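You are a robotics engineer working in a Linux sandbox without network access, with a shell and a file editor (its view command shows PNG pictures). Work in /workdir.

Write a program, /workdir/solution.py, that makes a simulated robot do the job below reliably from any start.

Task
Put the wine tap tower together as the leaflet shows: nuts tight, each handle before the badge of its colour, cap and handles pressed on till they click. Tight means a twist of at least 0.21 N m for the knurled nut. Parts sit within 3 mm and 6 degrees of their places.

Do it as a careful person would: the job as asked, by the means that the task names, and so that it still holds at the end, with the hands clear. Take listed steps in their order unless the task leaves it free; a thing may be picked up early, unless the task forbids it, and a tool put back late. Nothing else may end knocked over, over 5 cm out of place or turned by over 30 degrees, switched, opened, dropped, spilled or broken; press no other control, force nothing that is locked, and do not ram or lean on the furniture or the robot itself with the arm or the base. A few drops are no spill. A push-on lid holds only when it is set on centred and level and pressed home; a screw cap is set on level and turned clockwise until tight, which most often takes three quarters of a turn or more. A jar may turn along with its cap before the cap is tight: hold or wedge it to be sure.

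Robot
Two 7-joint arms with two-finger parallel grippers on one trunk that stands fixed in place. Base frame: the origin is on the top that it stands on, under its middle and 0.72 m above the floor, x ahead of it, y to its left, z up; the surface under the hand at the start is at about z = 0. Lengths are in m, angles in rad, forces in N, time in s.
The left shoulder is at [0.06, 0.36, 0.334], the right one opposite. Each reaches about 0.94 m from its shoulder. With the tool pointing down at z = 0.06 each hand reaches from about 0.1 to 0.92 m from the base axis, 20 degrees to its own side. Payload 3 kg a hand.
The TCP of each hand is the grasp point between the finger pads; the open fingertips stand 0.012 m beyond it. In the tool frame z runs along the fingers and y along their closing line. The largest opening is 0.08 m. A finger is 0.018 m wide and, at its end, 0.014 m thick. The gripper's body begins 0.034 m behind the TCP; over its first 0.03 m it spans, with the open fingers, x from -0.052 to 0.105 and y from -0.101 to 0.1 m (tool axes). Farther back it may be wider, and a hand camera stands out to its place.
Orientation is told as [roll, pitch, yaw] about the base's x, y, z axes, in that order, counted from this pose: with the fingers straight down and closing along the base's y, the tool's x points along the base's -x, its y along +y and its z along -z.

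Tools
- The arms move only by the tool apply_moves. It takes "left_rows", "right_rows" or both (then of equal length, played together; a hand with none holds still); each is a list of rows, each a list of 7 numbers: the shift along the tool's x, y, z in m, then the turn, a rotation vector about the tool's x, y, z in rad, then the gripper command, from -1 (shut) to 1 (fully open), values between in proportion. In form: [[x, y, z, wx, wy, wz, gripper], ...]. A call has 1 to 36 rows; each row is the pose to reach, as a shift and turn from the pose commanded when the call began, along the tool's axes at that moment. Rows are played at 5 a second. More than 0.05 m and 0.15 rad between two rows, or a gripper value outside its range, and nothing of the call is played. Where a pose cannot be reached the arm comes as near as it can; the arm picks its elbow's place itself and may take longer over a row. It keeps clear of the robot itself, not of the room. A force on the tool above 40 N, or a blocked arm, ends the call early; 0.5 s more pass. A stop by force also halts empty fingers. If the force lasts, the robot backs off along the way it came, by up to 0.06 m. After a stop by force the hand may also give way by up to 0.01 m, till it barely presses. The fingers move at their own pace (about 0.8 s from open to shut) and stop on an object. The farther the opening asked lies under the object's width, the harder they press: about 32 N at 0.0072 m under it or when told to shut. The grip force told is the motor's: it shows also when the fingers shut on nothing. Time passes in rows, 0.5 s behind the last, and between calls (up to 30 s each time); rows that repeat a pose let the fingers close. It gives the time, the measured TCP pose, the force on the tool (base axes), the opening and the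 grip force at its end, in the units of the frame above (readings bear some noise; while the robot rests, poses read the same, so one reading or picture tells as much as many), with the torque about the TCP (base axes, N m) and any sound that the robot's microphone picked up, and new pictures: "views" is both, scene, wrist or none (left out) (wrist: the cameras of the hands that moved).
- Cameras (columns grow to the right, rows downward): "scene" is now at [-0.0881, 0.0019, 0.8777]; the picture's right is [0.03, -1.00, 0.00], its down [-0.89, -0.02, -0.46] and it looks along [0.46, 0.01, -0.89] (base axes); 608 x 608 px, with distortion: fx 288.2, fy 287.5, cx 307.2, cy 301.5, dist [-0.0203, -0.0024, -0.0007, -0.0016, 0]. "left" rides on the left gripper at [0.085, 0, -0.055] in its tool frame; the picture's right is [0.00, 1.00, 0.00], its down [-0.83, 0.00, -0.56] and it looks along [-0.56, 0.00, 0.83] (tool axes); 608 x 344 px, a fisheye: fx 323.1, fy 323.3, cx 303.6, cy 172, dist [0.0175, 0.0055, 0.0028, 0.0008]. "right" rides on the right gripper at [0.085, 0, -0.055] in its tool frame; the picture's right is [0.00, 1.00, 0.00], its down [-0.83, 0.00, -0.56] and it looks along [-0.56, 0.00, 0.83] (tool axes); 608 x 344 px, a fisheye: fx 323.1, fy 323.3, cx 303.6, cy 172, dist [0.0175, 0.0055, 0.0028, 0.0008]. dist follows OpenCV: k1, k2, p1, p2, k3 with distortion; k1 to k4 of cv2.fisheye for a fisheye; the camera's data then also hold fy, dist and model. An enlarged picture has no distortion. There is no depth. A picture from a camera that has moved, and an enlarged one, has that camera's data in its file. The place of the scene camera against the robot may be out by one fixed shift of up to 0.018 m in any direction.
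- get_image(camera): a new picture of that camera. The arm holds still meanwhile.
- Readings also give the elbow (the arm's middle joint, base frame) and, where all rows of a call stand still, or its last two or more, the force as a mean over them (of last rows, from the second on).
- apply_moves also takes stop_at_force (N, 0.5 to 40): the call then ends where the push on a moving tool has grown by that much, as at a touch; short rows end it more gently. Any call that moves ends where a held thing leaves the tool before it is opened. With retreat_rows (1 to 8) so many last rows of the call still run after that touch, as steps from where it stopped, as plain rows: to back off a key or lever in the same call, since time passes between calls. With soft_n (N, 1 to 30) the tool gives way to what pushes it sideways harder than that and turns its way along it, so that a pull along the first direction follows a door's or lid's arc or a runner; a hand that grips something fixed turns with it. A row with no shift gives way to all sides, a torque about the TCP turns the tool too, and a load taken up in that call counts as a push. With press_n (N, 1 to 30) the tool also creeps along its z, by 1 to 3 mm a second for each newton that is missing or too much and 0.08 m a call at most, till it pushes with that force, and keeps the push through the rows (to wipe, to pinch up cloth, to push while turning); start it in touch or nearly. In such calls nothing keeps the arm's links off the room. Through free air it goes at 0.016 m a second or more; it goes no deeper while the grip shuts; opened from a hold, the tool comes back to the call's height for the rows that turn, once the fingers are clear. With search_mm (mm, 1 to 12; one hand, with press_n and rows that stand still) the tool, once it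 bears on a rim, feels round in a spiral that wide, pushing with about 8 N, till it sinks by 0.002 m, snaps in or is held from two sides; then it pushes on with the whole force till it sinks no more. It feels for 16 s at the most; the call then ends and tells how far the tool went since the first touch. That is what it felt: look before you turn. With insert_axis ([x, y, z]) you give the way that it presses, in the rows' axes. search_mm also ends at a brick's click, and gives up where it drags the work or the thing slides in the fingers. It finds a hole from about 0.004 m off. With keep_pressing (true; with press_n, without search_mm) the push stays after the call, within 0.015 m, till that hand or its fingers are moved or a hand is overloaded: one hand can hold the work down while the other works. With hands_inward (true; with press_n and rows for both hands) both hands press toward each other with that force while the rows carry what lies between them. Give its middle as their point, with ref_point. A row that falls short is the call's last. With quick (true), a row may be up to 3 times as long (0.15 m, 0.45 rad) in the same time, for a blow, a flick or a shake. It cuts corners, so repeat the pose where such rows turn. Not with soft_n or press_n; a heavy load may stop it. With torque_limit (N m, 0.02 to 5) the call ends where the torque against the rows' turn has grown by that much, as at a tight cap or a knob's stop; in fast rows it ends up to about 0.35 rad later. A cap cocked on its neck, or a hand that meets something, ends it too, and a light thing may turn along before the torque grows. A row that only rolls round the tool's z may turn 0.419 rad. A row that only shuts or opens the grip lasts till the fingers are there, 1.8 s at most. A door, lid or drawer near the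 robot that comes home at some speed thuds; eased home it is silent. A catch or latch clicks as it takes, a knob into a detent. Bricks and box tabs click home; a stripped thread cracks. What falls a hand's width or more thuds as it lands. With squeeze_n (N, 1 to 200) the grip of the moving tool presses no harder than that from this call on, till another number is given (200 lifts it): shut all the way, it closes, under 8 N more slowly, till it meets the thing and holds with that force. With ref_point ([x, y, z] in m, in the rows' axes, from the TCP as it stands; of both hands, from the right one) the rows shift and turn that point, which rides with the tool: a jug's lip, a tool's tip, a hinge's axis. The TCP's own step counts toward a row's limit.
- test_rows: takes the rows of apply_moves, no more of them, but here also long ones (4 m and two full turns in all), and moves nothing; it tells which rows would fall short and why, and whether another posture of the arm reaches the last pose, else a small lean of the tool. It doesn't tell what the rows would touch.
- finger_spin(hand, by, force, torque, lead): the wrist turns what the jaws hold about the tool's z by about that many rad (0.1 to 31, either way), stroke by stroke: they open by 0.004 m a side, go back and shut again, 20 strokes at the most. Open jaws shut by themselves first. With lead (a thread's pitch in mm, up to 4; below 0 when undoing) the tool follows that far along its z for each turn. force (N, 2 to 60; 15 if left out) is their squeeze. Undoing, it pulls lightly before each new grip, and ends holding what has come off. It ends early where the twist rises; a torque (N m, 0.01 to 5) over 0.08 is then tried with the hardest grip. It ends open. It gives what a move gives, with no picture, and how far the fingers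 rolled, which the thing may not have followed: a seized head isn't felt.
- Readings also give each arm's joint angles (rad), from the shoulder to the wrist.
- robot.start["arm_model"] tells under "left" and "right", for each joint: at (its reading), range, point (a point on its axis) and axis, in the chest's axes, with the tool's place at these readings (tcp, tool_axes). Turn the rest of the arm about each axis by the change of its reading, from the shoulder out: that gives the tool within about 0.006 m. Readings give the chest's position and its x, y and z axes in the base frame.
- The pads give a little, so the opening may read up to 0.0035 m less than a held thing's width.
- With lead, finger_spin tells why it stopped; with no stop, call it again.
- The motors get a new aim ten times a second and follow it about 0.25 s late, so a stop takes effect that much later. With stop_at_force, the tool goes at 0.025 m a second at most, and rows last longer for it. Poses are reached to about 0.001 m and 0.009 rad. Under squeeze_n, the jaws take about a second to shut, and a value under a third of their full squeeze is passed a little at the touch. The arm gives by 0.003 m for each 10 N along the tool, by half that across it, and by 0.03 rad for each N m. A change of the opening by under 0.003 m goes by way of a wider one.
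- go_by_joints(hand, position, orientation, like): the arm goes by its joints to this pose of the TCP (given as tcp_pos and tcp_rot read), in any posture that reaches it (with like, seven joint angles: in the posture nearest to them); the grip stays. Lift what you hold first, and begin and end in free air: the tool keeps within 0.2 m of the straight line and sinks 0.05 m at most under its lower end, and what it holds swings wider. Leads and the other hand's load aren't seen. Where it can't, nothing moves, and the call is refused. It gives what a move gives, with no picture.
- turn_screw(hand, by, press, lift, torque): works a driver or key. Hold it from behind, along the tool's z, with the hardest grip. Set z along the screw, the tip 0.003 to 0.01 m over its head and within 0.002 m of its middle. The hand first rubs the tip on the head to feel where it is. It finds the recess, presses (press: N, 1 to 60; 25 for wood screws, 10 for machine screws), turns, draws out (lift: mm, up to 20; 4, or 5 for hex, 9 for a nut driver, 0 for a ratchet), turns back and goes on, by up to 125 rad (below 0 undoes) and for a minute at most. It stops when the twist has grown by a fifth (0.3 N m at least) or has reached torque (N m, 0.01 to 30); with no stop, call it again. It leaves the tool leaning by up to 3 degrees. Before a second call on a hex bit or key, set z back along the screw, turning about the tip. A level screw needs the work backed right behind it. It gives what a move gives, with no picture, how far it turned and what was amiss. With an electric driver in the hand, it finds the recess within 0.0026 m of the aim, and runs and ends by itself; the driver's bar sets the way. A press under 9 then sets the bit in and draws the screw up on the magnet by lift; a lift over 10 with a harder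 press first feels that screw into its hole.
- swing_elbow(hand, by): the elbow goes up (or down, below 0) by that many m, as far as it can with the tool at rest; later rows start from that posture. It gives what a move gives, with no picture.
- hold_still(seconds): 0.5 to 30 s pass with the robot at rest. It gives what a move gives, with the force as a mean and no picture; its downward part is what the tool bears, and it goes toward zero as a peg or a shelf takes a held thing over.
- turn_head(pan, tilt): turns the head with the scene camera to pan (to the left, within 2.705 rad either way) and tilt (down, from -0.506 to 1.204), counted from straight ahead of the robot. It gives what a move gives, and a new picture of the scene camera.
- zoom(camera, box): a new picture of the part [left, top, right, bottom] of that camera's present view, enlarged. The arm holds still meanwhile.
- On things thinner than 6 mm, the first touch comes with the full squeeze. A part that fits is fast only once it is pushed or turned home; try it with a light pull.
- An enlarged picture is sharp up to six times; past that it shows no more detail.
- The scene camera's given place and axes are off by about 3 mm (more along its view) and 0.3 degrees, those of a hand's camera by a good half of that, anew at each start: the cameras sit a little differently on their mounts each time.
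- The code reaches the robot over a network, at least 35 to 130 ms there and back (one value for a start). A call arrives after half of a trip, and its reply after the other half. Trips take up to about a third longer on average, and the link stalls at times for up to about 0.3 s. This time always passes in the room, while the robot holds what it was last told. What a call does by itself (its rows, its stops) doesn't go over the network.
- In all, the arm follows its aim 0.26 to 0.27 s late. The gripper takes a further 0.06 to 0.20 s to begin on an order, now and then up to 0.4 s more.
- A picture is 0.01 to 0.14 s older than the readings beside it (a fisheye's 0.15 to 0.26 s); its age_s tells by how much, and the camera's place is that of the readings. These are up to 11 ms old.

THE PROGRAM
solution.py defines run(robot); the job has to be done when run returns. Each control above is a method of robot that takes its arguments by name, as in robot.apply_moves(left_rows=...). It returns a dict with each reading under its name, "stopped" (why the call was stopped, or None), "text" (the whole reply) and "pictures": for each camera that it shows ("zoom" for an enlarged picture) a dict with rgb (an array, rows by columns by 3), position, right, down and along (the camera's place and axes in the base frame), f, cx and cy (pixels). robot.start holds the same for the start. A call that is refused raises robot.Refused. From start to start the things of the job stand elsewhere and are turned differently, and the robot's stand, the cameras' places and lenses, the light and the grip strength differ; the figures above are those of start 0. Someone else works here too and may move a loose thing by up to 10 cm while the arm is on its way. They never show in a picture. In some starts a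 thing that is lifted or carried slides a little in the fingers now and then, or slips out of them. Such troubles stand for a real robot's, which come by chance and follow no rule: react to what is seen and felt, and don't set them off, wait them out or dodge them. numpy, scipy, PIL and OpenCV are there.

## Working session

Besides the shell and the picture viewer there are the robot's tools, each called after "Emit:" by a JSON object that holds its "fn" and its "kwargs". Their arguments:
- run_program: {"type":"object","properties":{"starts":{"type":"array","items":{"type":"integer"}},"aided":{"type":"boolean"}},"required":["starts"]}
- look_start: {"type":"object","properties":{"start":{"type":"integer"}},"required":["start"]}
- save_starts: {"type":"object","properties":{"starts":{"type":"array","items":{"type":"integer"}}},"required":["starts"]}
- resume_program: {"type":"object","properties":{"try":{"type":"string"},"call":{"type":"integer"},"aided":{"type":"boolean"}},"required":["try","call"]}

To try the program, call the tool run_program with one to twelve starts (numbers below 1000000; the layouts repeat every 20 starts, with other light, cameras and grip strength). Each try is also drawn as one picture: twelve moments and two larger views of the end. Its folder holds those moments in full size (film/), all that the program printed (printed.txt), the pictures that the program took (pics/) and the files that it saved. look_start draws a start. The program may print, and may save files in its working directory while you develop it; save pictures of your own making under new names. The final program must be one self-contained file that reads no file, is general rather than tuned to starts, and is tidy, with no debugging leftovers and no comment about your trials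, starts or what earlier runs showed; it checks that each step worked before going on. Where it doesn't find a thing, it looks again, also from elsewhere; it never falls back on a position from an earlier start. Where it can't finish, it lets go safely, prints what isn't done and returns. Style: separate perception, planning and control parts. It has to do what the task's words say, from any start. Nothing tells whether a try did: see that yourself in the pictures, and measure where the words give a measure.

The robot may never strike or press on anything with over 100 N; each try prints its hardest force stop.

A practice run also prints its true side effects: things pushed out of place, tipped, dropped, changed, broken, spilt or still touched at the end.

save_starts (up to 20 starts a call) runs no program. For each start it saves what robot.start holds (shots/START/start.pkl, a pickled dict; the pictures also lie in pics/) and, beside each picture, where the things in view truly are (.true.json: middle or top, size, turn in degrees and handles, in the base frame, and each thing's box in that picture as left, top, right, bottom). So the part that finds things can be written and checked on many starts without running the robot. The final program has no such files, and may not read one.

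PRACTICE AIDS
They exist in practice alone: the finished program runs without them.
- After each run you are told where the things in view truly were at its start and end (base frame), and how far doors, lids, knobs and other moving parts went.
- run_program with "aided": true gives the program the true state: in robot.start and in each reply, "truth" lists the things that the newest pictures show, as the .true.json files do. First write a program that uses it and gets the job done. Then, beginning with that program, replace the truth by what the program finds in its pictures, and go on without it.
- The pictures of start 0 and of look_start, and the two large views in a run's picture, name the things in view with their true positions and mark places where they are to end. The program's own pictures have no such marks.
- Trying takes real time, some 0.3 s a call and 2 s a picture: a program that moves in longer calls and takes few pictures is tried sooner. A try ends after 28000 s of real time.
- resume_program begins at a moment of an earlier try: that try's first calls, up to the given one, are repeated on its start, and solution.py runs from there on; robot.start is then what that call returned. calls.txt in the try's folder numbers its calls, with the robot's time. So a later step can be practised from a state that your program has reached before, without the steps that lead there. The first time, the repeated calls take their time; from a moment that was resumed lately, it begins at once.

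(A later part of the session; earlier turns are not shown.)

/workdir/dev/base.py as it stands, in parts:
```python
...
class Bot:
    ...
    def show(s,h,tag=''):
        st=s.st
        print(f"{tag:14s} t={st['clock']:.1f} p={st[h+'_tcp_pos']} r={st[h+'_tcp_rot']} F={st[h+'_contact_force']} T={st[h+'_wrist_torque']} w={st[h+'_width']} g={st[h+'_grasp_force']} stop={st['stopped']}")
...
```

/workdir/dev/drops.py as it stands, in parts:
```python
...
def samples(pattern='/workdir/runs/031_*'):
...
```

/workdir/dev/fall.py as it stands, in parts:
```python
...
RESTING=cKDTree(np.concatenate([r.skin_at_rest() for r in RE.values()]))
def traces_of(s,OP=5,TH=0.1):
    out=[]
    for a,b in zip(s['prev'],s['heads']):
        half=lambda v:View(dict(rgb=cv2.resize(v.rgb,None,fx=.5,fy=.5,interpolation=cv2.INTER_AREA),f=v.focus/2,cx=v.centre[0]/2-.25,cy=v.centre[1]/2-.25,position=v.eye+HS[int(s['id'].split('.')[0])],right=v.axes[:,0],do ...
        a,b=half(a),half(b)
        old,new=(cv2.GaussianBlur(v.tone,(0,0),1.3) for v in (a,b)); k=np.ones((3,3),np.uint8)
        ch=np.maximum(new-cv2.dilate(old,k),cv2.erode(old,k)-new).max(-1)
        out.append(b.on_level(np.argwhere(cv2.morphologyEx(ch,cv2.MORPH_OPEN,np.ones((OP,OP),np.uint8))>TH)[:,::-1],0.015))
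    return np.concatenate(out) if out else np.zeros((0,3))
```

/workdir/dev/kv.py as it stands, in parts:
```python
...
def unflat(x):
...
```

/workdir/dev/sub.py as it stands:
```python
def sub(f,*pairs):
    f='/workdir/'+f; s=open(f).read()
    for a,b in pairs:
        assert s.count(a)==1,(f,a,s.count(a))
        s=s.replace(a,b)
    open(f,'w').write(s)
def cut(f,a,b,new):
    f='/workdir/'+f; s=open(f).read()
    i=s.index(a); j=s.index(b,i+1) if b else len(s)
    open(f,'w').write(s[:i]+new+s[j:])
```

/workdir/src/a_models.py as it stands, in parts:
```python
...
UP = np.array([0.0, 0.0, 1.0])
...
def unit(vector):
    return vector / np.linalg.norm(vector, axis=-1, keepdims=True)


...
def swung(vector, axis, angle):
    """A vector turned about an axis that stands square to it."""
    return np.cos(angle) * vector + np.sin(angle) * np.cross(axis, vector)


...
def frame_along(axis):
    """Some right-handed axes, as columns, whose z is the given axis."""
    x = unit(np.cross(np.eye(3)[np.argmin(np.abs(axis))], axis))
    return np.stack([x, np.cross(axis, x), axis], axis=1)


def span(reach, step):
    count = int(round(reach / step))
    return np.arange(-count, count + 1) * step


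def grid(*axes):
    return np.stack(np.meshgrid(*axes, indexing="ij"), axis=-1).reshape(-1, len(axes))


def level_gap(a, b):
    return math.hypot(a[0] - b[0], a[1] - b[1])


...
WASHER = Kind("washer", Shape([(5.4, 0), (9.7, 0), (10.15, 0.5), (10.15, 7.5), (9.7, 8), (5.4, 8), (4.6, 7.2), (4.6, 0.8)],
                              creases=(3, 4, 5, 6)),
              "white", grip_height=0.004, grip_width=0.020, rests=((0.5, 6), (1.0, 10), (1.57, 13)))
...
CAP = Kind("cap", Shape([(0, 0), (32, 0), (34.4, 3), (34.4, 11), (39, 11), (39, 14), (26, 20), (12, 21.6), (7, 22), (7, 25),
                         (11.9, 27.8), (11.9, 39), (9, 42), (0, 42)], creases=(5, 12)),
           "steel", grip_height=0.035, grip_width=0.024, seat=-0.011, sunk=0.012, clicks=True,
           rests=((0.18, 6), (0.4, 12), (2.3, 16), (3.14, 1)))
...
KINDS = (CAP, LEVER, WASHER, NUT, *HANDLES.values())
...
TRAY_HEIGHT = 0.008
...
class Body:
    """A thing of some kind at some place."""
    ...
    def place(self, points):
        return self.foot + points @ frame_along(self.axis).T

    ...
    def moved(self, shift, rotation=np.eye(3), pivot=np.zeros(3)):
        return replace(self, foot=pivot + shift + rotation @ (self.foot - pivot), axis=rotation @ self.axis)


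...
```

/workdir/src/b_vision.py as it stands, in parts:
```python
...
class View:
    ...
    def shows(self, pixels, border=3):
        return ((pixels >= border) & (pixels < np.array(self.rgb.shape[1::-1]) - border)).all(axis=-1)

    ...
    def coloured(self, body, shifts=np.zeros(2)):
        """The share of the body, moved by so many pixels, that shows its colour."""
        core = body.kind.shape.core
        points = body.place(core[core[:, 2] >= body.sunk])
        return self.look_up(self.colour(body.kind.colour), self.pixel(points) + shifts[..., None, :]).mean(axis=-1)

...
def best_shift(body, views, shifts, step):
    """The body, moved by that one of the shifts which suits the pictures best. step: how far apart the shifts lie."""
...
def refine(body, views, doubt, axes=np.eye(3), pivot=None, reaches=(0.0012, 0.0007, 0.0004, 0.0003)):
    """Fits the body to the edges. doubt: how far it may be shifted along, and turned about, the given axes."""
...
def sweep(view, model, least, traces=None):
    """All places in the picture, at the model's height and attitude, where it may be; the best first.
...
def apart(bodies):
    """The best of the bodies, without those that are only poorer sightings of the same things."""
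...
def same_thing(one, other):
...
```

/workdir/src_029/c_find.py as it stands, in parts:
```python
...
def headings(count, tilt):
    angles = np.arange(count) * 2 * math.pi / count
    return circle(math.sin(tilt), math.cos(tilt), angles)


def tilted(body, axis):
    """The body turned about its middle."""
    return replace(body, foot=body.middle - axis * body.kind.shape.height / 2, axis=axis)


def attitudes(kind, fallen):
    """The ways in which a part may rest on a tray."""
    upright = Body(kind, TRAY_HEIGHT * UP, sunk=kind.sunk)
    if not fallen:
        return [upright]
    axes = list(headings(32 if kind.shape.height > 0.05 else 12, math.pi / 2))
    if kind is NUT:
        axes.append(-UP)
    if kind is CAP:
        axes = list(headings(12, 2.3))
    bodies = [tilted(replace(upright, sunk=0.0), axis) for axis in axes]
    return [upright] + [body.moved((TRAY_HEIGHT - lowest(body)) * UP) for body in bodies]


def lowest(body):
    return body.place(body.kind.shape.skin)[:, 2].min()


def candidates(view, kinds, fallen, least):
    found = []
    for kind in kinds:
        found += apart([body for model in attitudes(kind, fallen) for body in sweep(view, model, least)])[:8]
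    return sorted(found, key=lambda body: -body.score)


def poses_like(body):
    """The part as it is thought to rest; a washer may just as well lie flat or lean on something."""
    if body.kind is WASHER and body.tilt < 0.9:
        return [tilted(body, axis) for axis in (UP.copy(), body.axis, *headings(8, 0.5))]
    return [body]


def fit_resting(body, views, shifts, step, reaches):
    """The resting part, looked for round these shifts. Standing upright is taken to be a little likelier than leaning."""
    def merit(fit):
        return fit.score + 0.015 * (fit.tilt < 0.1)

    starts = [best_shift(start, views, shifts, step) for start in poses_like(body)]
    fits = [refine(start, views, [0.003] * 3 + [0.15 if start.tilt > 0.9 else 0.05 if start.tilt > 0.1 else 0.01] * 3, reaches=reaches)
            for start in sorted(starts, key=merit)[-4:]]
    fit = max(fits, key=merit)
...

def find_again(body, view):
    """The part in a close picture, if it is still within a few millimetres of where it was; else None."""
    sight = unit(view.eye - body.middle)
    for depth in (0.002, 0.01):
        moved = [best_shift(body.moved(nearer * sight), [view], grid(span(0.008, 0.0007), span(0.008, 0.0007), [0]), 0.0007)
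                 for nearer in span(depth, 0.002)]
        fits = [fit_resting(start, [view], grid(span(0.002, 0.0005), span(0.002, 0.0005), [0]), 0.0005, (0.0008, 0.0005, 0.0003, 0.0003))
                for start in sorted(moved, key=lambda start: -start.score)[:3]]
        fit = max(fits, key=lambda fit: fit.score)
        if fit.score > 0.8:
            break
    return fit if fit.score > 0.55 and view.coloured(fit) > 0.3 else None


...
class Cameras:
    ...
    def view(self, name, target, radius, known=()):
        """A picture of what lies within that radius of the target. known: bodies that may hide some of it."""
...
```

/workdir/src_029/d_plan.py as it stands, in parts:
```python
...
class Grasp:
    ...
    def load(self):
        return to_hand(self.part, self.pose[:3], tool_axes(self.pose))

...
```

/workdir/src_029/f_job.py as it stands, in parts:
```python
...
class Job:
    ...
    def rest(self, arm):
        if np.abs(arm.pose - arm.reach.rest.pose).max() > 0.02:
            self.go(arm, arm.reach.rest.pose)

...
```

```bash
cd /workdir && cat > /tmp/p1.py <<'E'
exec(open('/workdir/dev/sub.py').read())
sub('dev/fall.py',('def traces_of(s,OP=5,TH=0.1):','def traces_of(s,OP=3,TH=0.15):'))
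cut('src/c_find.py','def attitudes(','def find_again(','''def attitudes(kind, fallen):
    """The ways in which a part may rest on a tray."""
    upright = Body(kind, TRAY_HEIGHT * UP, sunk=kind.sunk)
    others = [tilted(replace(upright, sunk=0.0), axis) for tilt, count in kind.rests if fallen for axis in headings(count, tilt)]
    return [upright] + [body.moved((TRAY_HEIGHT - lowest(body)) * UP) for body in others]


def lowest(body):
    return body.place(body.kind.shape.skin)[:, 2].min()


def candidates(view, kinds, fallen, least, traces=None):
    found = []
    for kind in kinds:
        found += apart([body for model in attitudes(kind, fallen) for body in sweep(view, model, least, traces)])[:8]
    return sorted(found, key=lambda body: -body.score)


def poses_like(body, fallen):
    """The part as it is thought to rest. A fallen one, and any washer, may just as well lean some other way."""
    if body.kind is WASHER and body.tilt < 0.7:
        return [tilted(body, axis) for axis in (UP.copy(), body.axis, *headings(8, 0.5))]
    if not fallen:
        return [body]
    if body.kind.shape.height > 0.05 and body.tilt > 0.1:
        across = unit(np.cross(UP, body.axis))
        return [tilted(body, swung(body.axis, across, angle)) for angle in span(0.45, 0.15)]
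    return [body] + [tilted(body, axis) for axis in headings(6, 0.004 / body.kind.shape.radius) @ frame_along(body.axis).T]


def fit_resting(starts, views, shifts, step, reaches):
    """The resting part, looked for at these shifts from each start. Upright is taken to be a little likelier than leaning."""
    def merit(fit):
        return fit.score + 0.015 * (fit.tilt < 0.1)

    starts = [best_shift(start, views, shifts, step) for start in starts]
    fits = [refine(start, views, [0.003] * 3 + [0.15 if start.tilt > 0.9 else 0.05 if start.tilt > 0.1 else 0.01] * 3, reaches=reaches)
            for start in sorted(starts, key=merit)[-4:]]
    fit = max(fits, key=merit)
    if fit.kind is WASHER and fit.axis[2] < 0:
        fit = tilted(fit, -fit.axis)
    return tilted(fit, UP.copy()) if fit.tilt < 0.12 else fit


def locate(body, views, fallen):
    """Height and attitude of a part that the first of the pictures shows."""
    sight = views[0].eye - body.middle
    shifts = grid(span(0.002, 0.001), span(0.002, 0.001), [0])[:, None] + np.arange(-0.012, 0.024, 0.0015)[:, None] * sight / sight[2]
    fit = fit_resting(poses_like(body, fallen), views, shifts.reshape(-1, 3), 0.001, (0.002, 0.001, 0.0005))
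    return tilted(fit, UP.copy()) if fit.kind is WASHER and fit.tilt < 0.4 else fit


def find_parts(views, kinds, fallen, traces=None):
    """The loose parts that two pictures from different places show."""
    found = []
    for pair in (views, views[::-1]):
        for guess in candidates(pair[0], kinds, fallen, 0.45, traces):
            if not any(body.score > 0.85 and same_thing(guess, body) and guess.score < body.score - 0.1 for body in found):
                body = locate(guess, pair, fallen)
                shares = [view.coloured(body) for view in views]
                if body.score > 0.4 and lowest(body) > -0.004:
                    found.append(replace(body, score=body.score + 0.1 * np.mean(shares)))
                    found[-1].shares = shares
    return apart(found)


''')
sub('src/c_find.py',('fit_resting(start, [view], grid','fit_resting(poses_like(start, False), [view], grid'))
E
python3 /tmp/p1.py; cat > dev/fe.py <<'E'
exec(open('/workdir/dev/fall.py').read())
from multiprocessing import Pool
S=samples()
def flat(b): return ('B',b.kind.name,b.foot,b.axis,b.sunk,b.score)
def work(i):
    s=S[i]; t=time.process_time()
    if len(s['views'])<2: return [],0
    p=traces_of(s)
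    if not len(p): return [],0
    r=find_parts(s['views'],KINDS,True,cKDTree(p[:,:2]))
    return [(flat(b),getattr(b,'shares',None)) for b in r],time.process_time()-t
idx=[i for i,s in enumerate(S) if len(sys.argv)<2 or s['id'] in sys.argv[1:]]
cv2.setNumThreads(1)
with Pool(2) as P: R=P.map(work,idx,1)
old=pickle.load(open('/workdir/dev/fe.pkl','rb')) if os.path.exists('/workdir/dev/fe.pkl') else {}
old.update({S[i]['id']:r for i,r in zip(idx,R)}); pickle.dump(old,open('/workdir/dev/fe.pkl','wb'))
E
cat > dev/fr.py <<'E'
exec(open('/workdir/dev/fall.py').read())
S=samples(); R=pickle.load(open('/workdir/dev/fe.pkl','rb'))
def match(b,things):
    for t in things:
        if all(w in t['name'] for w in b.kind.name.split()) and np.linalg.norm(b.middle-t['centre'])<0.006: return t
def tilt_err(b,t):
    e=math.degrees(b.tilt)-t['tilt']
    return min(e,math.degrees(b.tilt)-(180-t['tilt']),key=abs) if b.kind is WASHER else e
good=[];false=[];T=[]
for s in S:
    if s['id'] not in R or len(sys.argv)>1 and s['id'] not in sys.argv[1:]: continue
    r,cpu=R[s['id']]; T.append(cpu); bs=[unflat(b) for b,_ in r]; things=s['now']+s['tr']; t=s['truth']
    for b,(_,sh) in zip(bs,r):
        m=match(b,things)
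        if m is None and b.kind is not CAP: false.append((round(b.score,2),s['id'],b.kind.name[:6],round(math.degrees(b.tilt)),np.round(b.middle,2).tolist(),sh and np.round(sh,1).tolist()))
        if b.kind is CAP and (s['kind'] is CAP or b.score>0.6): print('  cap',s['id'],mm(b.middle),round(math.degrees(b.tilt)),round(b.score,2),sh and np.round(sh,1))
    if t and 0<t['centre'][2]<0.1:
        mine=[(b,sh) for b,(_,sh) in zip(bs,r) if match(b,[t])]
        if not mine: print('MISS',s['id'],s['kind'].name,t['centre'],t['tilt'],[(b.kind.name[:6],mm(b.middle-t['centre']),round(math.degrees(b.tilt)),round(b.score,2)) for b in bs if level_gap(b.middle,t['centre'])<0.03]); continue
        b,sh=mine[0]; e=b.middle-t['centre']; good.append((*e,tilt_err(b,t),b.score))
        if b.score<0.72 or abs(tilt_err(b,t))>8 or np.linalg.norm(e)>0.0035: print('weak',s['id'],s['kind'].name,t['tilt'],mm(e),round(tilt_err(b,t)),round(b.score,2),sh and np.round(sh,1))
g=np.array(good); print(len(g),'mean',g.mean(0),'sd',g.std(0),'cpu',np.mean(T),max(T))
print(len(false),'false'); [print('  ',f) for f in sorted(false,reverse=True)[:14]]
E
export OMP_NUM_THREADS=1 OPENBLAS_NUM_THREADS=1; time timeout 570 python3 dev/fe.py 0.2 0.5 0.7 1.0 1.3 2.8 3.2 3.3 4.3 5.5 6.6 6.9 9.1 10.6 5.0 0.0 12.4 1.7; python3 dev/fr.py
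```

```text
Traceback (most recent call last):
  File "/workdir/dev/fe.py", line 14, in <module>
    with Pool(2) as P: R=P.map(work,idx,1)
                         ~~~~~^^^^^^^^^^^^
_pickle.PicklingError: Can't pickle <function work at 0x7faa61aab560>: import of module 'x' failed

real	1m10.119s
user	0m8.741s
sys	0m59.688s
Traceback (most recent call last):
  File "/workdir/dev/fr.py", line 2, in <module>
    S=samples(); R=pickle.load(open('/workdir/dev/fe.pkl','rb'))
                               ~~~~^^^^^^^^^^^^^^^^^^^^^^^^^^^^
FileNotFoundError: [Errno 2] No such file or directory: '/workdir/dev/fe.pkl'
```

```bash
cd /workdir && wc -l src/*.py && cat src/a_models.py
```

```text
  278 src/a_models.py
  262 src/b_vision.py
  208 src/c_find.py
  429 src/d_plan.py
  152 src/e_ctrl.py
  482 src/f_job.py
 1811 total
"""Puts the wine tap tower together in the order of its leaflet.

The file has five parts: models of the things, perception, planning, control and the job.
Lengths are in metres, profiles of round things in millimetres.
"""
import heapq
import math
from dataclasses import dataclass, field, replace
from functools import partial
from itertools import islice

import cv2
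import numpy as np
from scipy.ndimage import gaussian_filter1d
from scipy.optimize import least_squares, linear_sum_assignment
from scipy.spatial import cKDTree
from scipy.spatial.transform import Rotation

UP = np.array([0.0, 0.0, 1.0])


class Trouble(Exception):
    """A step did not work out."""


def unit(vector):
    return vector / np.linalg.norm(vector, axis=-1, keepdims=True)


def dot(a, b):
    return (a * b).sum(axis=-1, keepdims=True)


def swung(vector, axis, angle):
    """A vector turned about an axis that stands square to it."""
    return np.cos(angle) * vector + np.sin(angle) * np.cross(axis, vector)


def wrapped(angle):
    return (angle + math.pi) % (2 * math.pi) - math.pi


def turn(rotation_vector):
    return Rotation.from_rotvec(rotation_vector).as_matrix()


def frame_along(axis):
    """Some right-handed axes, as columns, whose z is the given axis."""
    x = unit(np.cross(np.eye(3)[np.argmin(np.abs(axis))], axis))
    return np.stack([x, np.cross(axis, x), axis], axis=1)


def span(reach, step):
    count = int(round(reach / step))
    return np.arange(-count, count + 1) * step


def grid(*axes):
    return np.stack(np.meshgrid(*axes, indexing="ij"), axis=-1).reshape(-1, len(axes))


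def level_gap(a, b):
    return math.hypot(a[0] - b[0], a[1] - b[1])


# ======================================================================================
# Models of the things
# ======================================================================================

def circle(radius, height, angles):
    return np.stack([radius * np.cos(angles), radius * np.sin(angles), np.full_like(angles, height)], axis=1)


def skin(profile, spacing):
    """Points all over the surface that a profile sweeps round the z axis."""
    rings = []
    for corner, side in zip(profile, np.roll(profile, -1, axis=0) - profile):
        for share in np.arange(0, 1, spacing / np.linalg.norm(side)):
            radius, height = corner + share * side
            count = max(1, math.ceil(2 * math.pi * radius / spacing))
            rings.append(circle(radius, height, np.arange(count) * 2 * math.pi / count))
    return np.concatenate(rings)


class Shape:
    """A turned body. Its profile (radius, height) runs from the foot outward, up and back in."""

    CELL = 0.0002
    SPACING = 0.0012

    def __init__(self, profile, creases):
        """creases: the corners of the profile that show as a line even inside the silhouette."""
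        self.profile = np.array(profile, float) / 1000
        self.creases = creases
        self.radius, self.height = self.profile.max(axis=0)
        self.sides = np.roll(self.profile, -1, axis=0) - self.profile
        self.normals = unit(self.sides[:, ::-1] * [1, -1])
        section = np.zeros((round(self.height / self.CELL) + 2, round(self.radius / self.CELL) + 2), np.uint8)
        cv2.fillPoly(section, [np.round(self.profile / self.CELL).astype(np.int32)], 1)
        self.section = cv2.erode(section, np.ones((3, 3), np.uint8)).astype(bool)
        cloud = np.random.default_rng(0).uniform([-self.radius, -self.radius, 0], [self.radius, self.radius, self.height], (4000, 3))
        self.core = cloud[self.contains(cloud)][:60]
        self.skin = skin(self.profile, max(0.003, self.radius / 6))

    def contains(self, points):
        row = np.round(points[..., 2] / self.CELL).astype(int)
        column = np.round(np.hypot(points[..., 0], points[..., 1]) / self.CELL).astype(int)
        within = (row >= 0) & (row < self.section.shape[0]) & (column < self.section.shape[1])
        return within & self.section[row * within, column * within]

    def outline(self, eye):
        """The points of the lines that an eye sees on the body, and the lines' directions there."""
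        distance, bearing = math.hypot(eye[0], eye[1]) + 1e-9, math.atan2(eye[1], eye[0])
        points, tangents = [], []
        for index, (radius, height) in enumerate(self.profile):
            side, normal = self.sides[index], self.normals[index]
            if radius > 0:
                count = math.ceil(2 * math.pi * radius / self.SPACING)
                angles = np.arange(count) * 2 * math.pi / count
                sight = np.stack([distance * np.cos(angles - bearing) - radius, np.full(count, eye[2] - height)], axis=1)
                before, after = sight @ self.normals[index - 1] > 0, sight @ normal > 0
                angles = angles[before | after if index in self.creases else before ^ after]
                points.append(circle(radius, height, angles))
                tangents.append(circle(1.0, 0.0, angles + math.pi / 2))
            if abs(normal[0]) > 1e-6 and radius + abs(side[0]) > 0:
                cosine = (radius - normal[1] * (eye[2] - height) / normal[0]) / distance
                count = round(np.linalg.norm(side) / self.SPACING)
                if abs(cosine) < 1 and count:
                    along = self.profile[index] + (np.arange(count)[:, None] + 0.5) / count * side
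                    for angle in (bearing + math.acos(cosine), bearing - math.acos(cosine)):
                        plane = np.array([[math.cos(angle), math.sin(angle), 0], UP])
                        points.append(along @ plane)
                        tangents.append(np.tile(unit(side) @ plane, (count, 1)))
        points, tangents = np.concatenate(points), np.concatenate(tangents)
        steps = np.geomspace(0.0008, self.height + 2 * self.radius, 40)
        hidden = self.contains(points[:, None] + unit(eye - points)[:, None] * steps[:, None]).any(axis=1)
        return points[~hidden], tangents[~hidden]


class Rim:
    """The flat, ring-shaped end of a tube; its foot is the middle of that ring."""

    height = 0.0

    def __init__(self, *radii):
        self.radius = max(radii) / 1000
        angles = np.linspace(0, 2 * math.pi, 60, endpoint=False)
        self.lines = (np.concatenate([circle(radius / 1000, 0.0, angles) for radius in radii]),
                      np.concatenate([circle(1.0, 0.0, angles + math.pi / 2) for _ in radii]))
        self.core = circle(np.mean(radii) / 1000, 0.0, angles[::3])

    def outline(self, _eye):
        return self.lines


@dataclass(frozen=True, eq=False)
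class Kind:
    name: str
    shape: Shape
    colour: str
    grip_height: float = 0.0    # where along its axis the pads take it
    grip_width: float = 0.0
    seat: float = 0.0           # the height of its foot over the rim that it is put on
    sunk: float = 0.0           # how much of its foot its holder hides
    bore: float = 0.0           # the height at which its hole for the lever begins
    clicks: bool = False
    rests: tuple = ()           # the tilts in which it may lie after a fall, each with the number of headings to tell apart


COLOURS = ("green", "yellow", "pink", "red")
LEVER = Kind("lever", Shape([(0, 0), (5.8, 0), (7.5, 2), (7.5, 9), (6.7, 10.3), (6.7, 12.7), (7.4, 14), (7.4, 22), (4.15, 22),
                             (4.15, 57.4), (3, 59), (0, 59)], creases=(7, 10)),
             "brass", grip_height=0.048, grip_width=0.008, seat=-0.022, sunk=0.015, rests=((0.75, 16), (1.6, 32)))
WASHER = Kind("washer", Shape([(5.4, 0), (9.7, 0), (10.15, 0.5), (10.15, 7.5), (9.7, 8), (5.4, 8), (4.6, 7.2), (4.6, 0.8)],
                              creases=(3, 4, 5, 6)),
              "white", grip_height=0.004, grip_width=0.020, rests=((0.5, 6), (1.0, 10), (1.57, 13)))
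NUT = Kind("nut", Shape([(11.3, 0), (15, 0), (16, 1), (16, 19), (13, 22), (4.95, 22), (4.95, 19), (11.3, 19)], creases=(0, 4, 5)),
           "steel", grip_height=0.021, grip_width=0.0315, seat=-0.003, bore=0.019,
           rests=((0.45, 6), (1.57, 24), (2.7, 6), (3.14, 1)))
CAP = Kind("cap", Shape([(0, 0), (32, 0), (34.4, 3), (34.4, 11), (39, 11), (39, 14), (26, 20), (12, 21.6), (7, 22), (7, 25),
                         (11.9, 27.8), (11.9, 39), (9, 42), (0, 42)], creases=(5, 12)),
           "steel", grip_height=0.035, grip_width=0.024, seat=-0.011, sunk=0.012, clicks=True,
           rests=((0.18, 6), (0.4, 12), (2.3, 16), (3.14, 1)))
HANDLE_SHAPE = Shape([(0, 0), (8.85, 0), (8.85, 9), (8.85, 20), (11, 42), (12.15, 60), (12.65, 69), (11.35, 75.3), (6.4, 79), (0, 80)],
                     creases=(2,))
HANDLES = {colour: Kind(f"{colour} handle", HANDLE_SHAPE, colour, grip_height=0.065, grip_width=0.0245, seat=0.017,
                        sunk=0.010, clicks=True, rests=((1.52, 32),)) for colour in COLOURS}
KINDS = (CAP, LEVER, WASHER, NUT, *HANDLES.values())
TAP = Kind("tap", Rim(11.0, 8.93), "steel")
COLUMN = Kind("column", Rim(38.0, 35.0), "steel")

TAP_HEIGHT, TAP_SPACING = 0.204, 0.088
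COLUMN_HEIGHT, COLUMN_SETBACK = 0.232, 0.100
BADGE_HEIGHT, BADGE_SETBACK = 0.211, 0.056
TRAY_HEIGHT = 0.008
THREAD_LEAD, THREAD_LENGTH = 0.002, 0.006


@dataclass(eq=False)
class Body:
    """A thing of some kind at some place."""
    kind: Kind
    foot: np.ndarray
    axis: np.ndarray = field(default_factory=UP.copy)
    sunk: float = 0.0
    score: float = 0.0

    def at(self, height):
        return self.foot + height * self.axis

    @property
    def middle(self):
        return self.at(self.kind.shape.height / 2)

    @property
    def tip(self):
        return self.at(self.kind.shape.height)

    @property
    def tilt(self):
        return math.acos(np.clip(self.axis[2], -1, 1))

    def place(self, points):
        return self.foot + points @ frame_along(self.axis).T

    def hides(self, eye, points):
        steps = np.arange(0.0005, 0.07, 0.001)[:, None]
        return self.kind.shape.contains((points[:, None] + unit(eye - points)[:, None] * steps - self.foot) @ frame_along(self.axis)).any(axis=1)

    def moved(self, shift, rotation=np.eye(3), pivot=np.zeros(3)):
        return replace(self, foot=pivot + shift + rotation @ (self.foot - pivot), axis=rotation @ self.axis)


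@dataclass
class Tower:
    taps: list          # from left to right
    column: Body
    colours: list       # of the badge behind each tap

    @property
    def axes(self):
        """Columns: toward its back, toward its left, up."""
        left = unit((self.taps[0].foot - self.taps[-1].foot) * [1, 1, 0])
        return np.stack([np.cross(left, UP), left, UP], axis=1)


# A pose of a hand is [x, y, z, yaw, pitch]. Its fingers always close along a level line, and a
# pitch above zero raises its camera.

def tool_axes(pose):
    cy, sy, cp, sp = math.cos(pose[3]), math.sin(pose[3]), math.cos(pose[4]), math.sin(pose[4])
    return np.array([[-cy * cp, -sy, -cy * sp], [-sy * cp, cy, -sy * sp], [sp, 0, -cp]])


def shifted(pose, shift):
    return pose + [*shift, 0, 0]


def offset(pose, origin):
    """What has to be added to the origin to give the pose, the shorter way round."""
    return np.concatenate([pose[:3] - origin[:3], wrapped(pose[3:] - origin[3:])])


def hand_blocks(opening):
    """The half of the hand with y above zero, in tool axes: lower corners and upper corners. The finger comes first."""
    inner = opening / 2
    blocks = np.array([[(-0.009, inner, -0.007), (0.009, inner + 0.014, 0.012)],
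                       [(-0.010, inner + 0.005, -0.016), (0.010, inner + 0.021, -0.007)],
                       [(-0.011, inner + 0.002, -0.034), (0.011, inner + 0.026, -0.016)],
                       [(-0.022, 0, -0.050), (0.022, 0.106, -0.031)],
                       [(-0.033, 0, -0.106), (0.033, 0.106, -0.050)],
                       [(-0.055, 0, -0.084), (-0.029, 0.019, -0.039)],
                       [(0.069, 0, -0.084), (0.111, 0.016, -0.042)],
                       [(0.028, 0, -0.097), (0.080, 0.010, -0.058)],
                       [(-0.048, 0, -0.150), (0.048, 0.092, -0.106)]])
    return blocks[:, 0], blocks[:, 1]
```

```bash
cd /workdir && cat src/b_vision.py
```

```text
# ======================================================================================
# Perception: pictures and the fitting of models to them
# ======================================================================================

GREYS = {"white", "steel"}
LIKE_SHADES = ({"brass", "yellow"}, {"pink", "red"}, GREYS, {"green"})


class View:
    """An undistorted picture. error: the camera's true shift and turn from its given place, in its own axes."""

    def __init__(self, picture, error, screens):
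        """Each of the screens tells which points some known thing hides from an eye."""
        self.rgb = np.asarray(picture["rgb"])
        self.focus, self.centre = picture["f"], np.array([picture["cx"], picture["cy"]])
        self.given_eye = np.asarray(picture["position"], float)
        self.given_axes = np.stack([picture["right"], picture["down"], picture["along"]], axis=1)
        self.screens = screens
        self.tone = np.log(self.rgb.astype(np.float32) + 20)
        self._edges, self._colours = {}, {}
        self.correct(error)

    def correct(self, error):
        self.eye = self.given_eye + self.given_axes @ error[:3]
        self.axes = self.given_axes @ turn(error[3:])

    def pixel(self, points):
        local = (points - self.eye) @ self.axes
        return self.centre + self.focus * local[..., :2] / np.maximum(local[..., 2:], 1e-3)

    def on_level(self, pixels, height):
        """Where the rays through these pixels come down to that height."""
        flat = (np.asarray(pixels, float) - self.centre) / self.focus
        rays = np.concatenate([flat, np.ones_like(flat[..., :1])], axis=-1) @ self.axes.T
        return self.eye + rays * (height - self.eye[2]) / np.minimum(rays[..., 2:], -0.05)

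    def scale(self, point):
        """Pixels to the metre at a point."""
        return self.focus / max((point - self.eye) @ self.axes[:, 2], 1e-3)

    def shows(self, pixels, border=3):
        return ((pixels >= border) & (pixels < np.array(self.rgb.shape[1::-1]) - border)).all(axis=-1)

    def edges(self, blur):
        """For each pixel the direction of its edge, as cosine and sine of the doubled angle; faint edges count less."""
        blur = 2 ** (round(2 * math.log2(max(blur, 1))) / 2)
        if blur not in self._edges:
            down, right = np.gradient(cv2.GaussianBlur(self.tone, (0, 0), blur) * np.float32(blur), axis=(0, 1))
            xx, yy, xy = (right * right).sum(-1), (down * down).sum(-1), (right * down).sum(-1)
            self._edges[blur] = np.stack([xx - yy, 2 * xy], axis=-1) / (xx + yy + 0.04 ** 2)[..., None]
        return self._edges[blur]

    def colour(self, name):
        """Which pixels have this colour."""
        if name not in self._colours:
            hsv = cv2.cvtColor(cv2.GaussianBlur(self.rgb, (0, 0), 1).astype(np.float32) / 255, cv2.COLOR_RGB2HSV)
            hue, saturation, value = (hsv[..., 0] + 90) % 360 - 90, hsv[..., 1], hsv[..., 2]
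            self._colours[name] = {
                "brass": (hue > 22) & (hue < 62) & ((saturation > 0.58) & (value > 0.1) | (hue > 41) & (saturation > 0.25) & (value > 0.6)),
                "yellow": (hue > 28) & (hue < 68) & (saturation > 0.68) & (value > 0.2),
                "green": (hue > 80) & (hue < 175) & (saturation > 0.3),
                "red": (hue > -25) & (hue < 16) & (saturation > 0.65),
                "pink": (hue > -50) & (hue < 14) & (saturation > 0.25) & (saturation <= 0.65) & (value > 0.25),
                "white": (saturation < 0.42) & (value > 0.33),
                "steel": (saturation < 0.42) & (value > 0.2),
            }[name]
        return self._colours[name]

    def look_up(self, image, pixels):
        column, row = np.moveaxis(np.round(pixels).astype(int), -1, 0)
        return image[np.clip(row, 0, image.shape[0] - 1), np.clip(column, 0, image.shape[1] - 1)]

    def outline(self, body, whole=False):
        """The points of the body's lines that are in sight (or all of them), and the lines' normals in the picture."""
        axes = frame_along(body.axis)
        local, tangents = body.kind.shape.outline((self.eye - body.foot) @ axes)
        points = body.foot + local @ axes.T
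        pixels = self.pixel(points)
        strokes = self.pixel(points + 1e-4 * tangents @ axes.T) - pixels
        normals = unit(strokes[:, ::-1] * [1, -1] + 1e-12)
        lengths = np.minimum(1.3e4 * np.linalg.norm(strokes, axis=1) / self.scale(body.middle), 1)
        evenly = np.diff(np.floor(np.cumsum(lengths)), prepend=0) > 0
        seen = evenly & (local[:, 2] >= body.sunk)
        if not whole:
            seen &= self.shows(pixels)
            for screen in self.screens:
                seen &= ~screen(self.eye, points)
        return points[seen], normals[seen]

    def agreement(self, pixels, normals, blur):
        """How well edges run through these pixels as the normals say, from -1 to 1."""
        wanted = np.stack([normals[:, 0] ** 2 - normals[:, 1] ** 2, 2 * normals[:, 0] * normals[:, 1]], axis=1)
        return np.einsum("...nk,nk->...", self.look_up(self.edges(blur), pixels), wanted) / len(normals)

    def coloured(self, body, shifts=np.zeros(2)):
        """The share of the body, moved by so many pixels, that shows its colour."""
        core = body.kind.shape.core
        points = body.place(core[core[:, 2] >= body.sunk])
        return self.look_up(self.colour(body.kind.colour), self.pixel(points) + shifts[..., None, :]).mean(axis=-1)

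    def spill(self, body):
        """The share of a thin band round the body that shows its colour, too."""
        points, normals = self.outline(body)
        aside = 0.0012 * normals @ self.axes[:, :2].T
        band = np.concatenate([points + aside, points - aside])[::3]
        band = band[~body.hides(self.eye, band + 0.02 * unit(band - self.eye))]
        return self.look_up(self.colour(body.kind.colour), self.pixel(band)).sum() / (len(band) + 1)

    def trace(self, body, reach):
        """Pairs points of the body's lines with the edges that lie within reach of them."""
        points, normals = self.outline(body)
        reach = max(reach * self.scale(body.middle), 2.5)
        steps = np.linspace(-1.5 * reach, 1.5 * reach, 49)
        pixels = self.pixel(points)
        if not len(points):
            return points, normals, pixels
        lines = pixels[:, None] + normals[:, None] * steps[:, None]
        sideways = normals[:, None, ::-1] * [1, -1]
        tones = sum(cv2.remap(self.rgb, (lines + side * sideways).astype(np.float32), None, cv2.INTER_LINEAR,
                              borderMode=cv2.BORDER_REPLICATE).astype(np.float32) for side in (-2, -1, 0, 1, 2)) / 5
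        pitch = steps[1] - steps[0]
        smooth = max(1.5, 0.8 / pitch)
        slope = np.linalg.norm(gaussian_filter1d(tones, smooth, axis=1, order=1), axis=-1) * smooth
        contrast = slope / (gaussian_filter1d(tones.mean(axis=-1), smooth, axis=1) + 30)
        left, middle, right = slope[:, :-2], slope[:, 1:-1], slope[:, 2:]
        merit = ((middle >= left) & (middle > right)) * np.sqrt(contrast[:, 1:-1]) * np.exp(-(steps[1:-1] / reach) ** 2)
        rows, best = np.arange(len(points)), merit.argmax(axis=1)
        left, middle, right = left[rows, best], middle[rows, best], right[rows, best]
        offset = steps[best + 1] + pitch * np.clip(0.5 * (left - right) / (left - 2 * middle + right - 1e-9), -1, 1)
        found = (merit[rows, best] > 0) & (contrast[rows, best + 1] > 0.02) & (np.abs(offset) < reach)
        return points[found], normals[found], (pixels + normals * offset[:, None])[found]

    def misfit(self, points, normals, pixels):
        """How far points lie from their edges, in metres."""
        return ((self.pixel(points) - pixels) * normals).sum(axis=1) * ((points - self.eye) @ self.axes[:, 2]) / self.focus


def rate(body, views):
    """How well the pictures bear out that the body is there, from about 0 to 1."""
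    scores = []
    for view in views:
        points, normals = view.outline(body)
        if len(points) > 15:
            scores.append(view.agreement(view.pixel(points), normals, 0.0003 * view.scale(body.middle)))
    return float(np.mean(scores)) if scores else 0.0


def best_shift(body, views, shifts, step):
    """The body, moved by that one of the shifts which suits the pictures best. step: how far apart the shifts lie."""
    total = np.zeros(len(shifts))
    for view in views:
        points, normals = view.outline(body)
        if len(points) > 15:
            few = slice(None, None, math.ceil(len(points) / 120))
            total += view.agreement(view.pixel(points[few] + shifts[:, None]), normals[few], 0.5 * step * view.scale(body.middle))
    return replace(body.moved(shifts[total.argmax()]), score=total.max() / len(views))


def solve(misfits, doubt, tolerance):
    """The change that brings the misfits down. doubt: how large each of its numbers is likely to be."""
    def residuals(change):
        errors = misfits(change * doubt) / tolerance
        return np.concatenate([np.sign(errors) * np.sqrt(np.log1p(errors ** 2)) * 0.35, change])
    return least_squares(residuals, np.zeros(len(doubt)), max_nfev=15).x * doubt


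def refine(body, views, doubt, axes=np.eye(3), pivot=None, reaches=(0.0012, 0.0007, 0.0004, 0.0003)):
    """Fits the body to the edges. doubt: how far it may be shifted along, and turned about, the given axes."""
    pivot = body.middle if pivot is None else pivot
    fitted, change = body, np.zeros(6)
    for reach in reaches:
        traces = [view.trace(fitted, reach) for view in views]
        if sum(len(points) for points, _, _ in traces) < 10:
            break
        back = turn(axes @ change[3:])
        traces = [((points - pivot - axes @ change[:3]) @ back, *rest) for points, *rest in traces]

        def misfits(trial):
            rotation, origin = turn(axes @ trial[3:]), pivot + axes @ trial[:3]
            return np.concatenate([view.misfit(origin + points @ rotation.T, *rest) for view, (points, *rest) in zip(views, traces)])

        change = solve(misfits, np.array(doubt), reach / 4)
        fitted = body.moved(axes @ change[:3], turn(axes @ change[3:]), pivot)
    return replace(fitted, score=rate(fitted, views))


def calibrate(views, body, camera_doubt, body_doubt):
    """Finds a camera's error, and the body's place, from its pictures of that one upright body."""
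    sightings = [refine(best_shift(body, [view], grid(span(0.012, 0.0005), span(0.012, 0.0005), [0]), 0.0005), [view],
                        [0.002, 0.002, 0.002, 1e-6, 1e-6, 1e-6]) for view in views]
    traces = [(view, view.trace(seen, 0.0003), seen.foot) for view, seen in zip(views, sightings) if seen.score > 0.45]
    if len(traces) < 4:
        raise Trouble(f"the hand's camera does not find the {body.kind.name}")

    def misfits(change):
        for view in views:
            view.correct(change[:6])
        return np.concatenate([view.misfit(points - foot + body.foot + change[6:], *rest) for view, (points, *rest), foot in traces])

    doubt = np.array([*camera_doubt, *body_doubt])
    change = least_squares(lambda trial: np.concatenate([misfits(trial * doubt) / 0.0003, trial]), np.zeros(9), loss="soft_l1").x * doubt
    if np.median(np.abs(misfits(change))) > 0.0003:
        raise Trouble("the pictures of the hand's camera do not agree")
    return change[:6], body.moved(change[6:])


def sweep(view, model, least, traces=None):
    """All places in the picture, at the model's height and attitude, where it may be; the best first.

    traces: points of the table that have changed. If they are given, the model has to cover some of them, whatever its colour.
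    """
    cell, height = 0.04, model.middle[2]
    rows, columns = view.rgb.shape[:2]
    corners = view.on_level(grid([0, columns], [0, rows]), height)
    low, high = np.maximum(corners.min(axis=0), -0.9), np.minimum(corners.max(axis=0), 0.9)
    leeway = 0.005 + model.kind.shape.height / 2
    found = []
    for x, y in grid(np.arange(low[0], high[0] + cell, cell), np.arange(low[1], high[1] + cell, cell)):
        body = model.moved(np.array([x, y, height]) - model.middle)
        origin, scale = view.pixel(body.middle), view.scale(body.middle)
        if not view.shows(origin, -cell * scale / 2) or traces is not None and traces.query([x, y])[0] > leeway + 0.7 * cell:
            continue
        step = max(0.001, 1 / scale)
        shifts = grid(span(cell / 2, step), span(cell / 2, step), [0])
        slides = view.pixel(body.middle + shifts) - origin
        likely = view.shows(origin + slides, body.kind.shape.radius * scale)
        if traces is not None:
            likely &= traces.query(shifts[:, :2] + [x, y], distance_upper_bound=leeway)[0] < leeway
        if traces is None or body.kind.colour not in GREYS:
            if not view.look_up(view.colour(body.kind.colour), origin + 1.5 * slides[::7]).any():
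                continue
            likely &= view.coloured(body, slides) > 0.4
        if likely.any():
            points, normals = view.outline(body, whole=True)
            few = slice(None, None, math.ceil(len(points) / 90))
            scores = view.agreement(view.pixel(points[few]) + slides[likely, None], normals[few], 0.5 * step * scale)
            shifts = shifts[likely]
            while scores.max() > least:
                best = shifts[scores.argmax()]
                found.append(replace(body.moved(best), score=scores.max()))
                scores[np.linalg.norm(shifts - best, axis=1) < 0.015] = 0
    return apart(found)


def apart(bodies):
    """The best of the bodies, without those that are only poorer sightings of the same things."""
    kept = []
    for body in sorted(bodies, key=lambda body: -body.score):
        if not any(same_thing(body, other) for other in kept):
            kept.append(body)
    return kept


def same_thing(one, other):
    a, b = (np.linspace(body.foot, body.tip, 7)[:, :2] for body in (one, other))
    gaps = np.linalg.norm(a[:, None] - b, axis=-1)
    if not any({one.kind.colour, other.kind.colour} <= shades for shades in LIKE_SHADES):
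        return max(gaps.min(axis=0).max(), gaps.min(axis=1).max()) < 0.012
    small, large = sorted(body.kind.shape.radius for body in (one, other))
    return gaps.min() < 0.8 * (large + min(small, 0.008))
```

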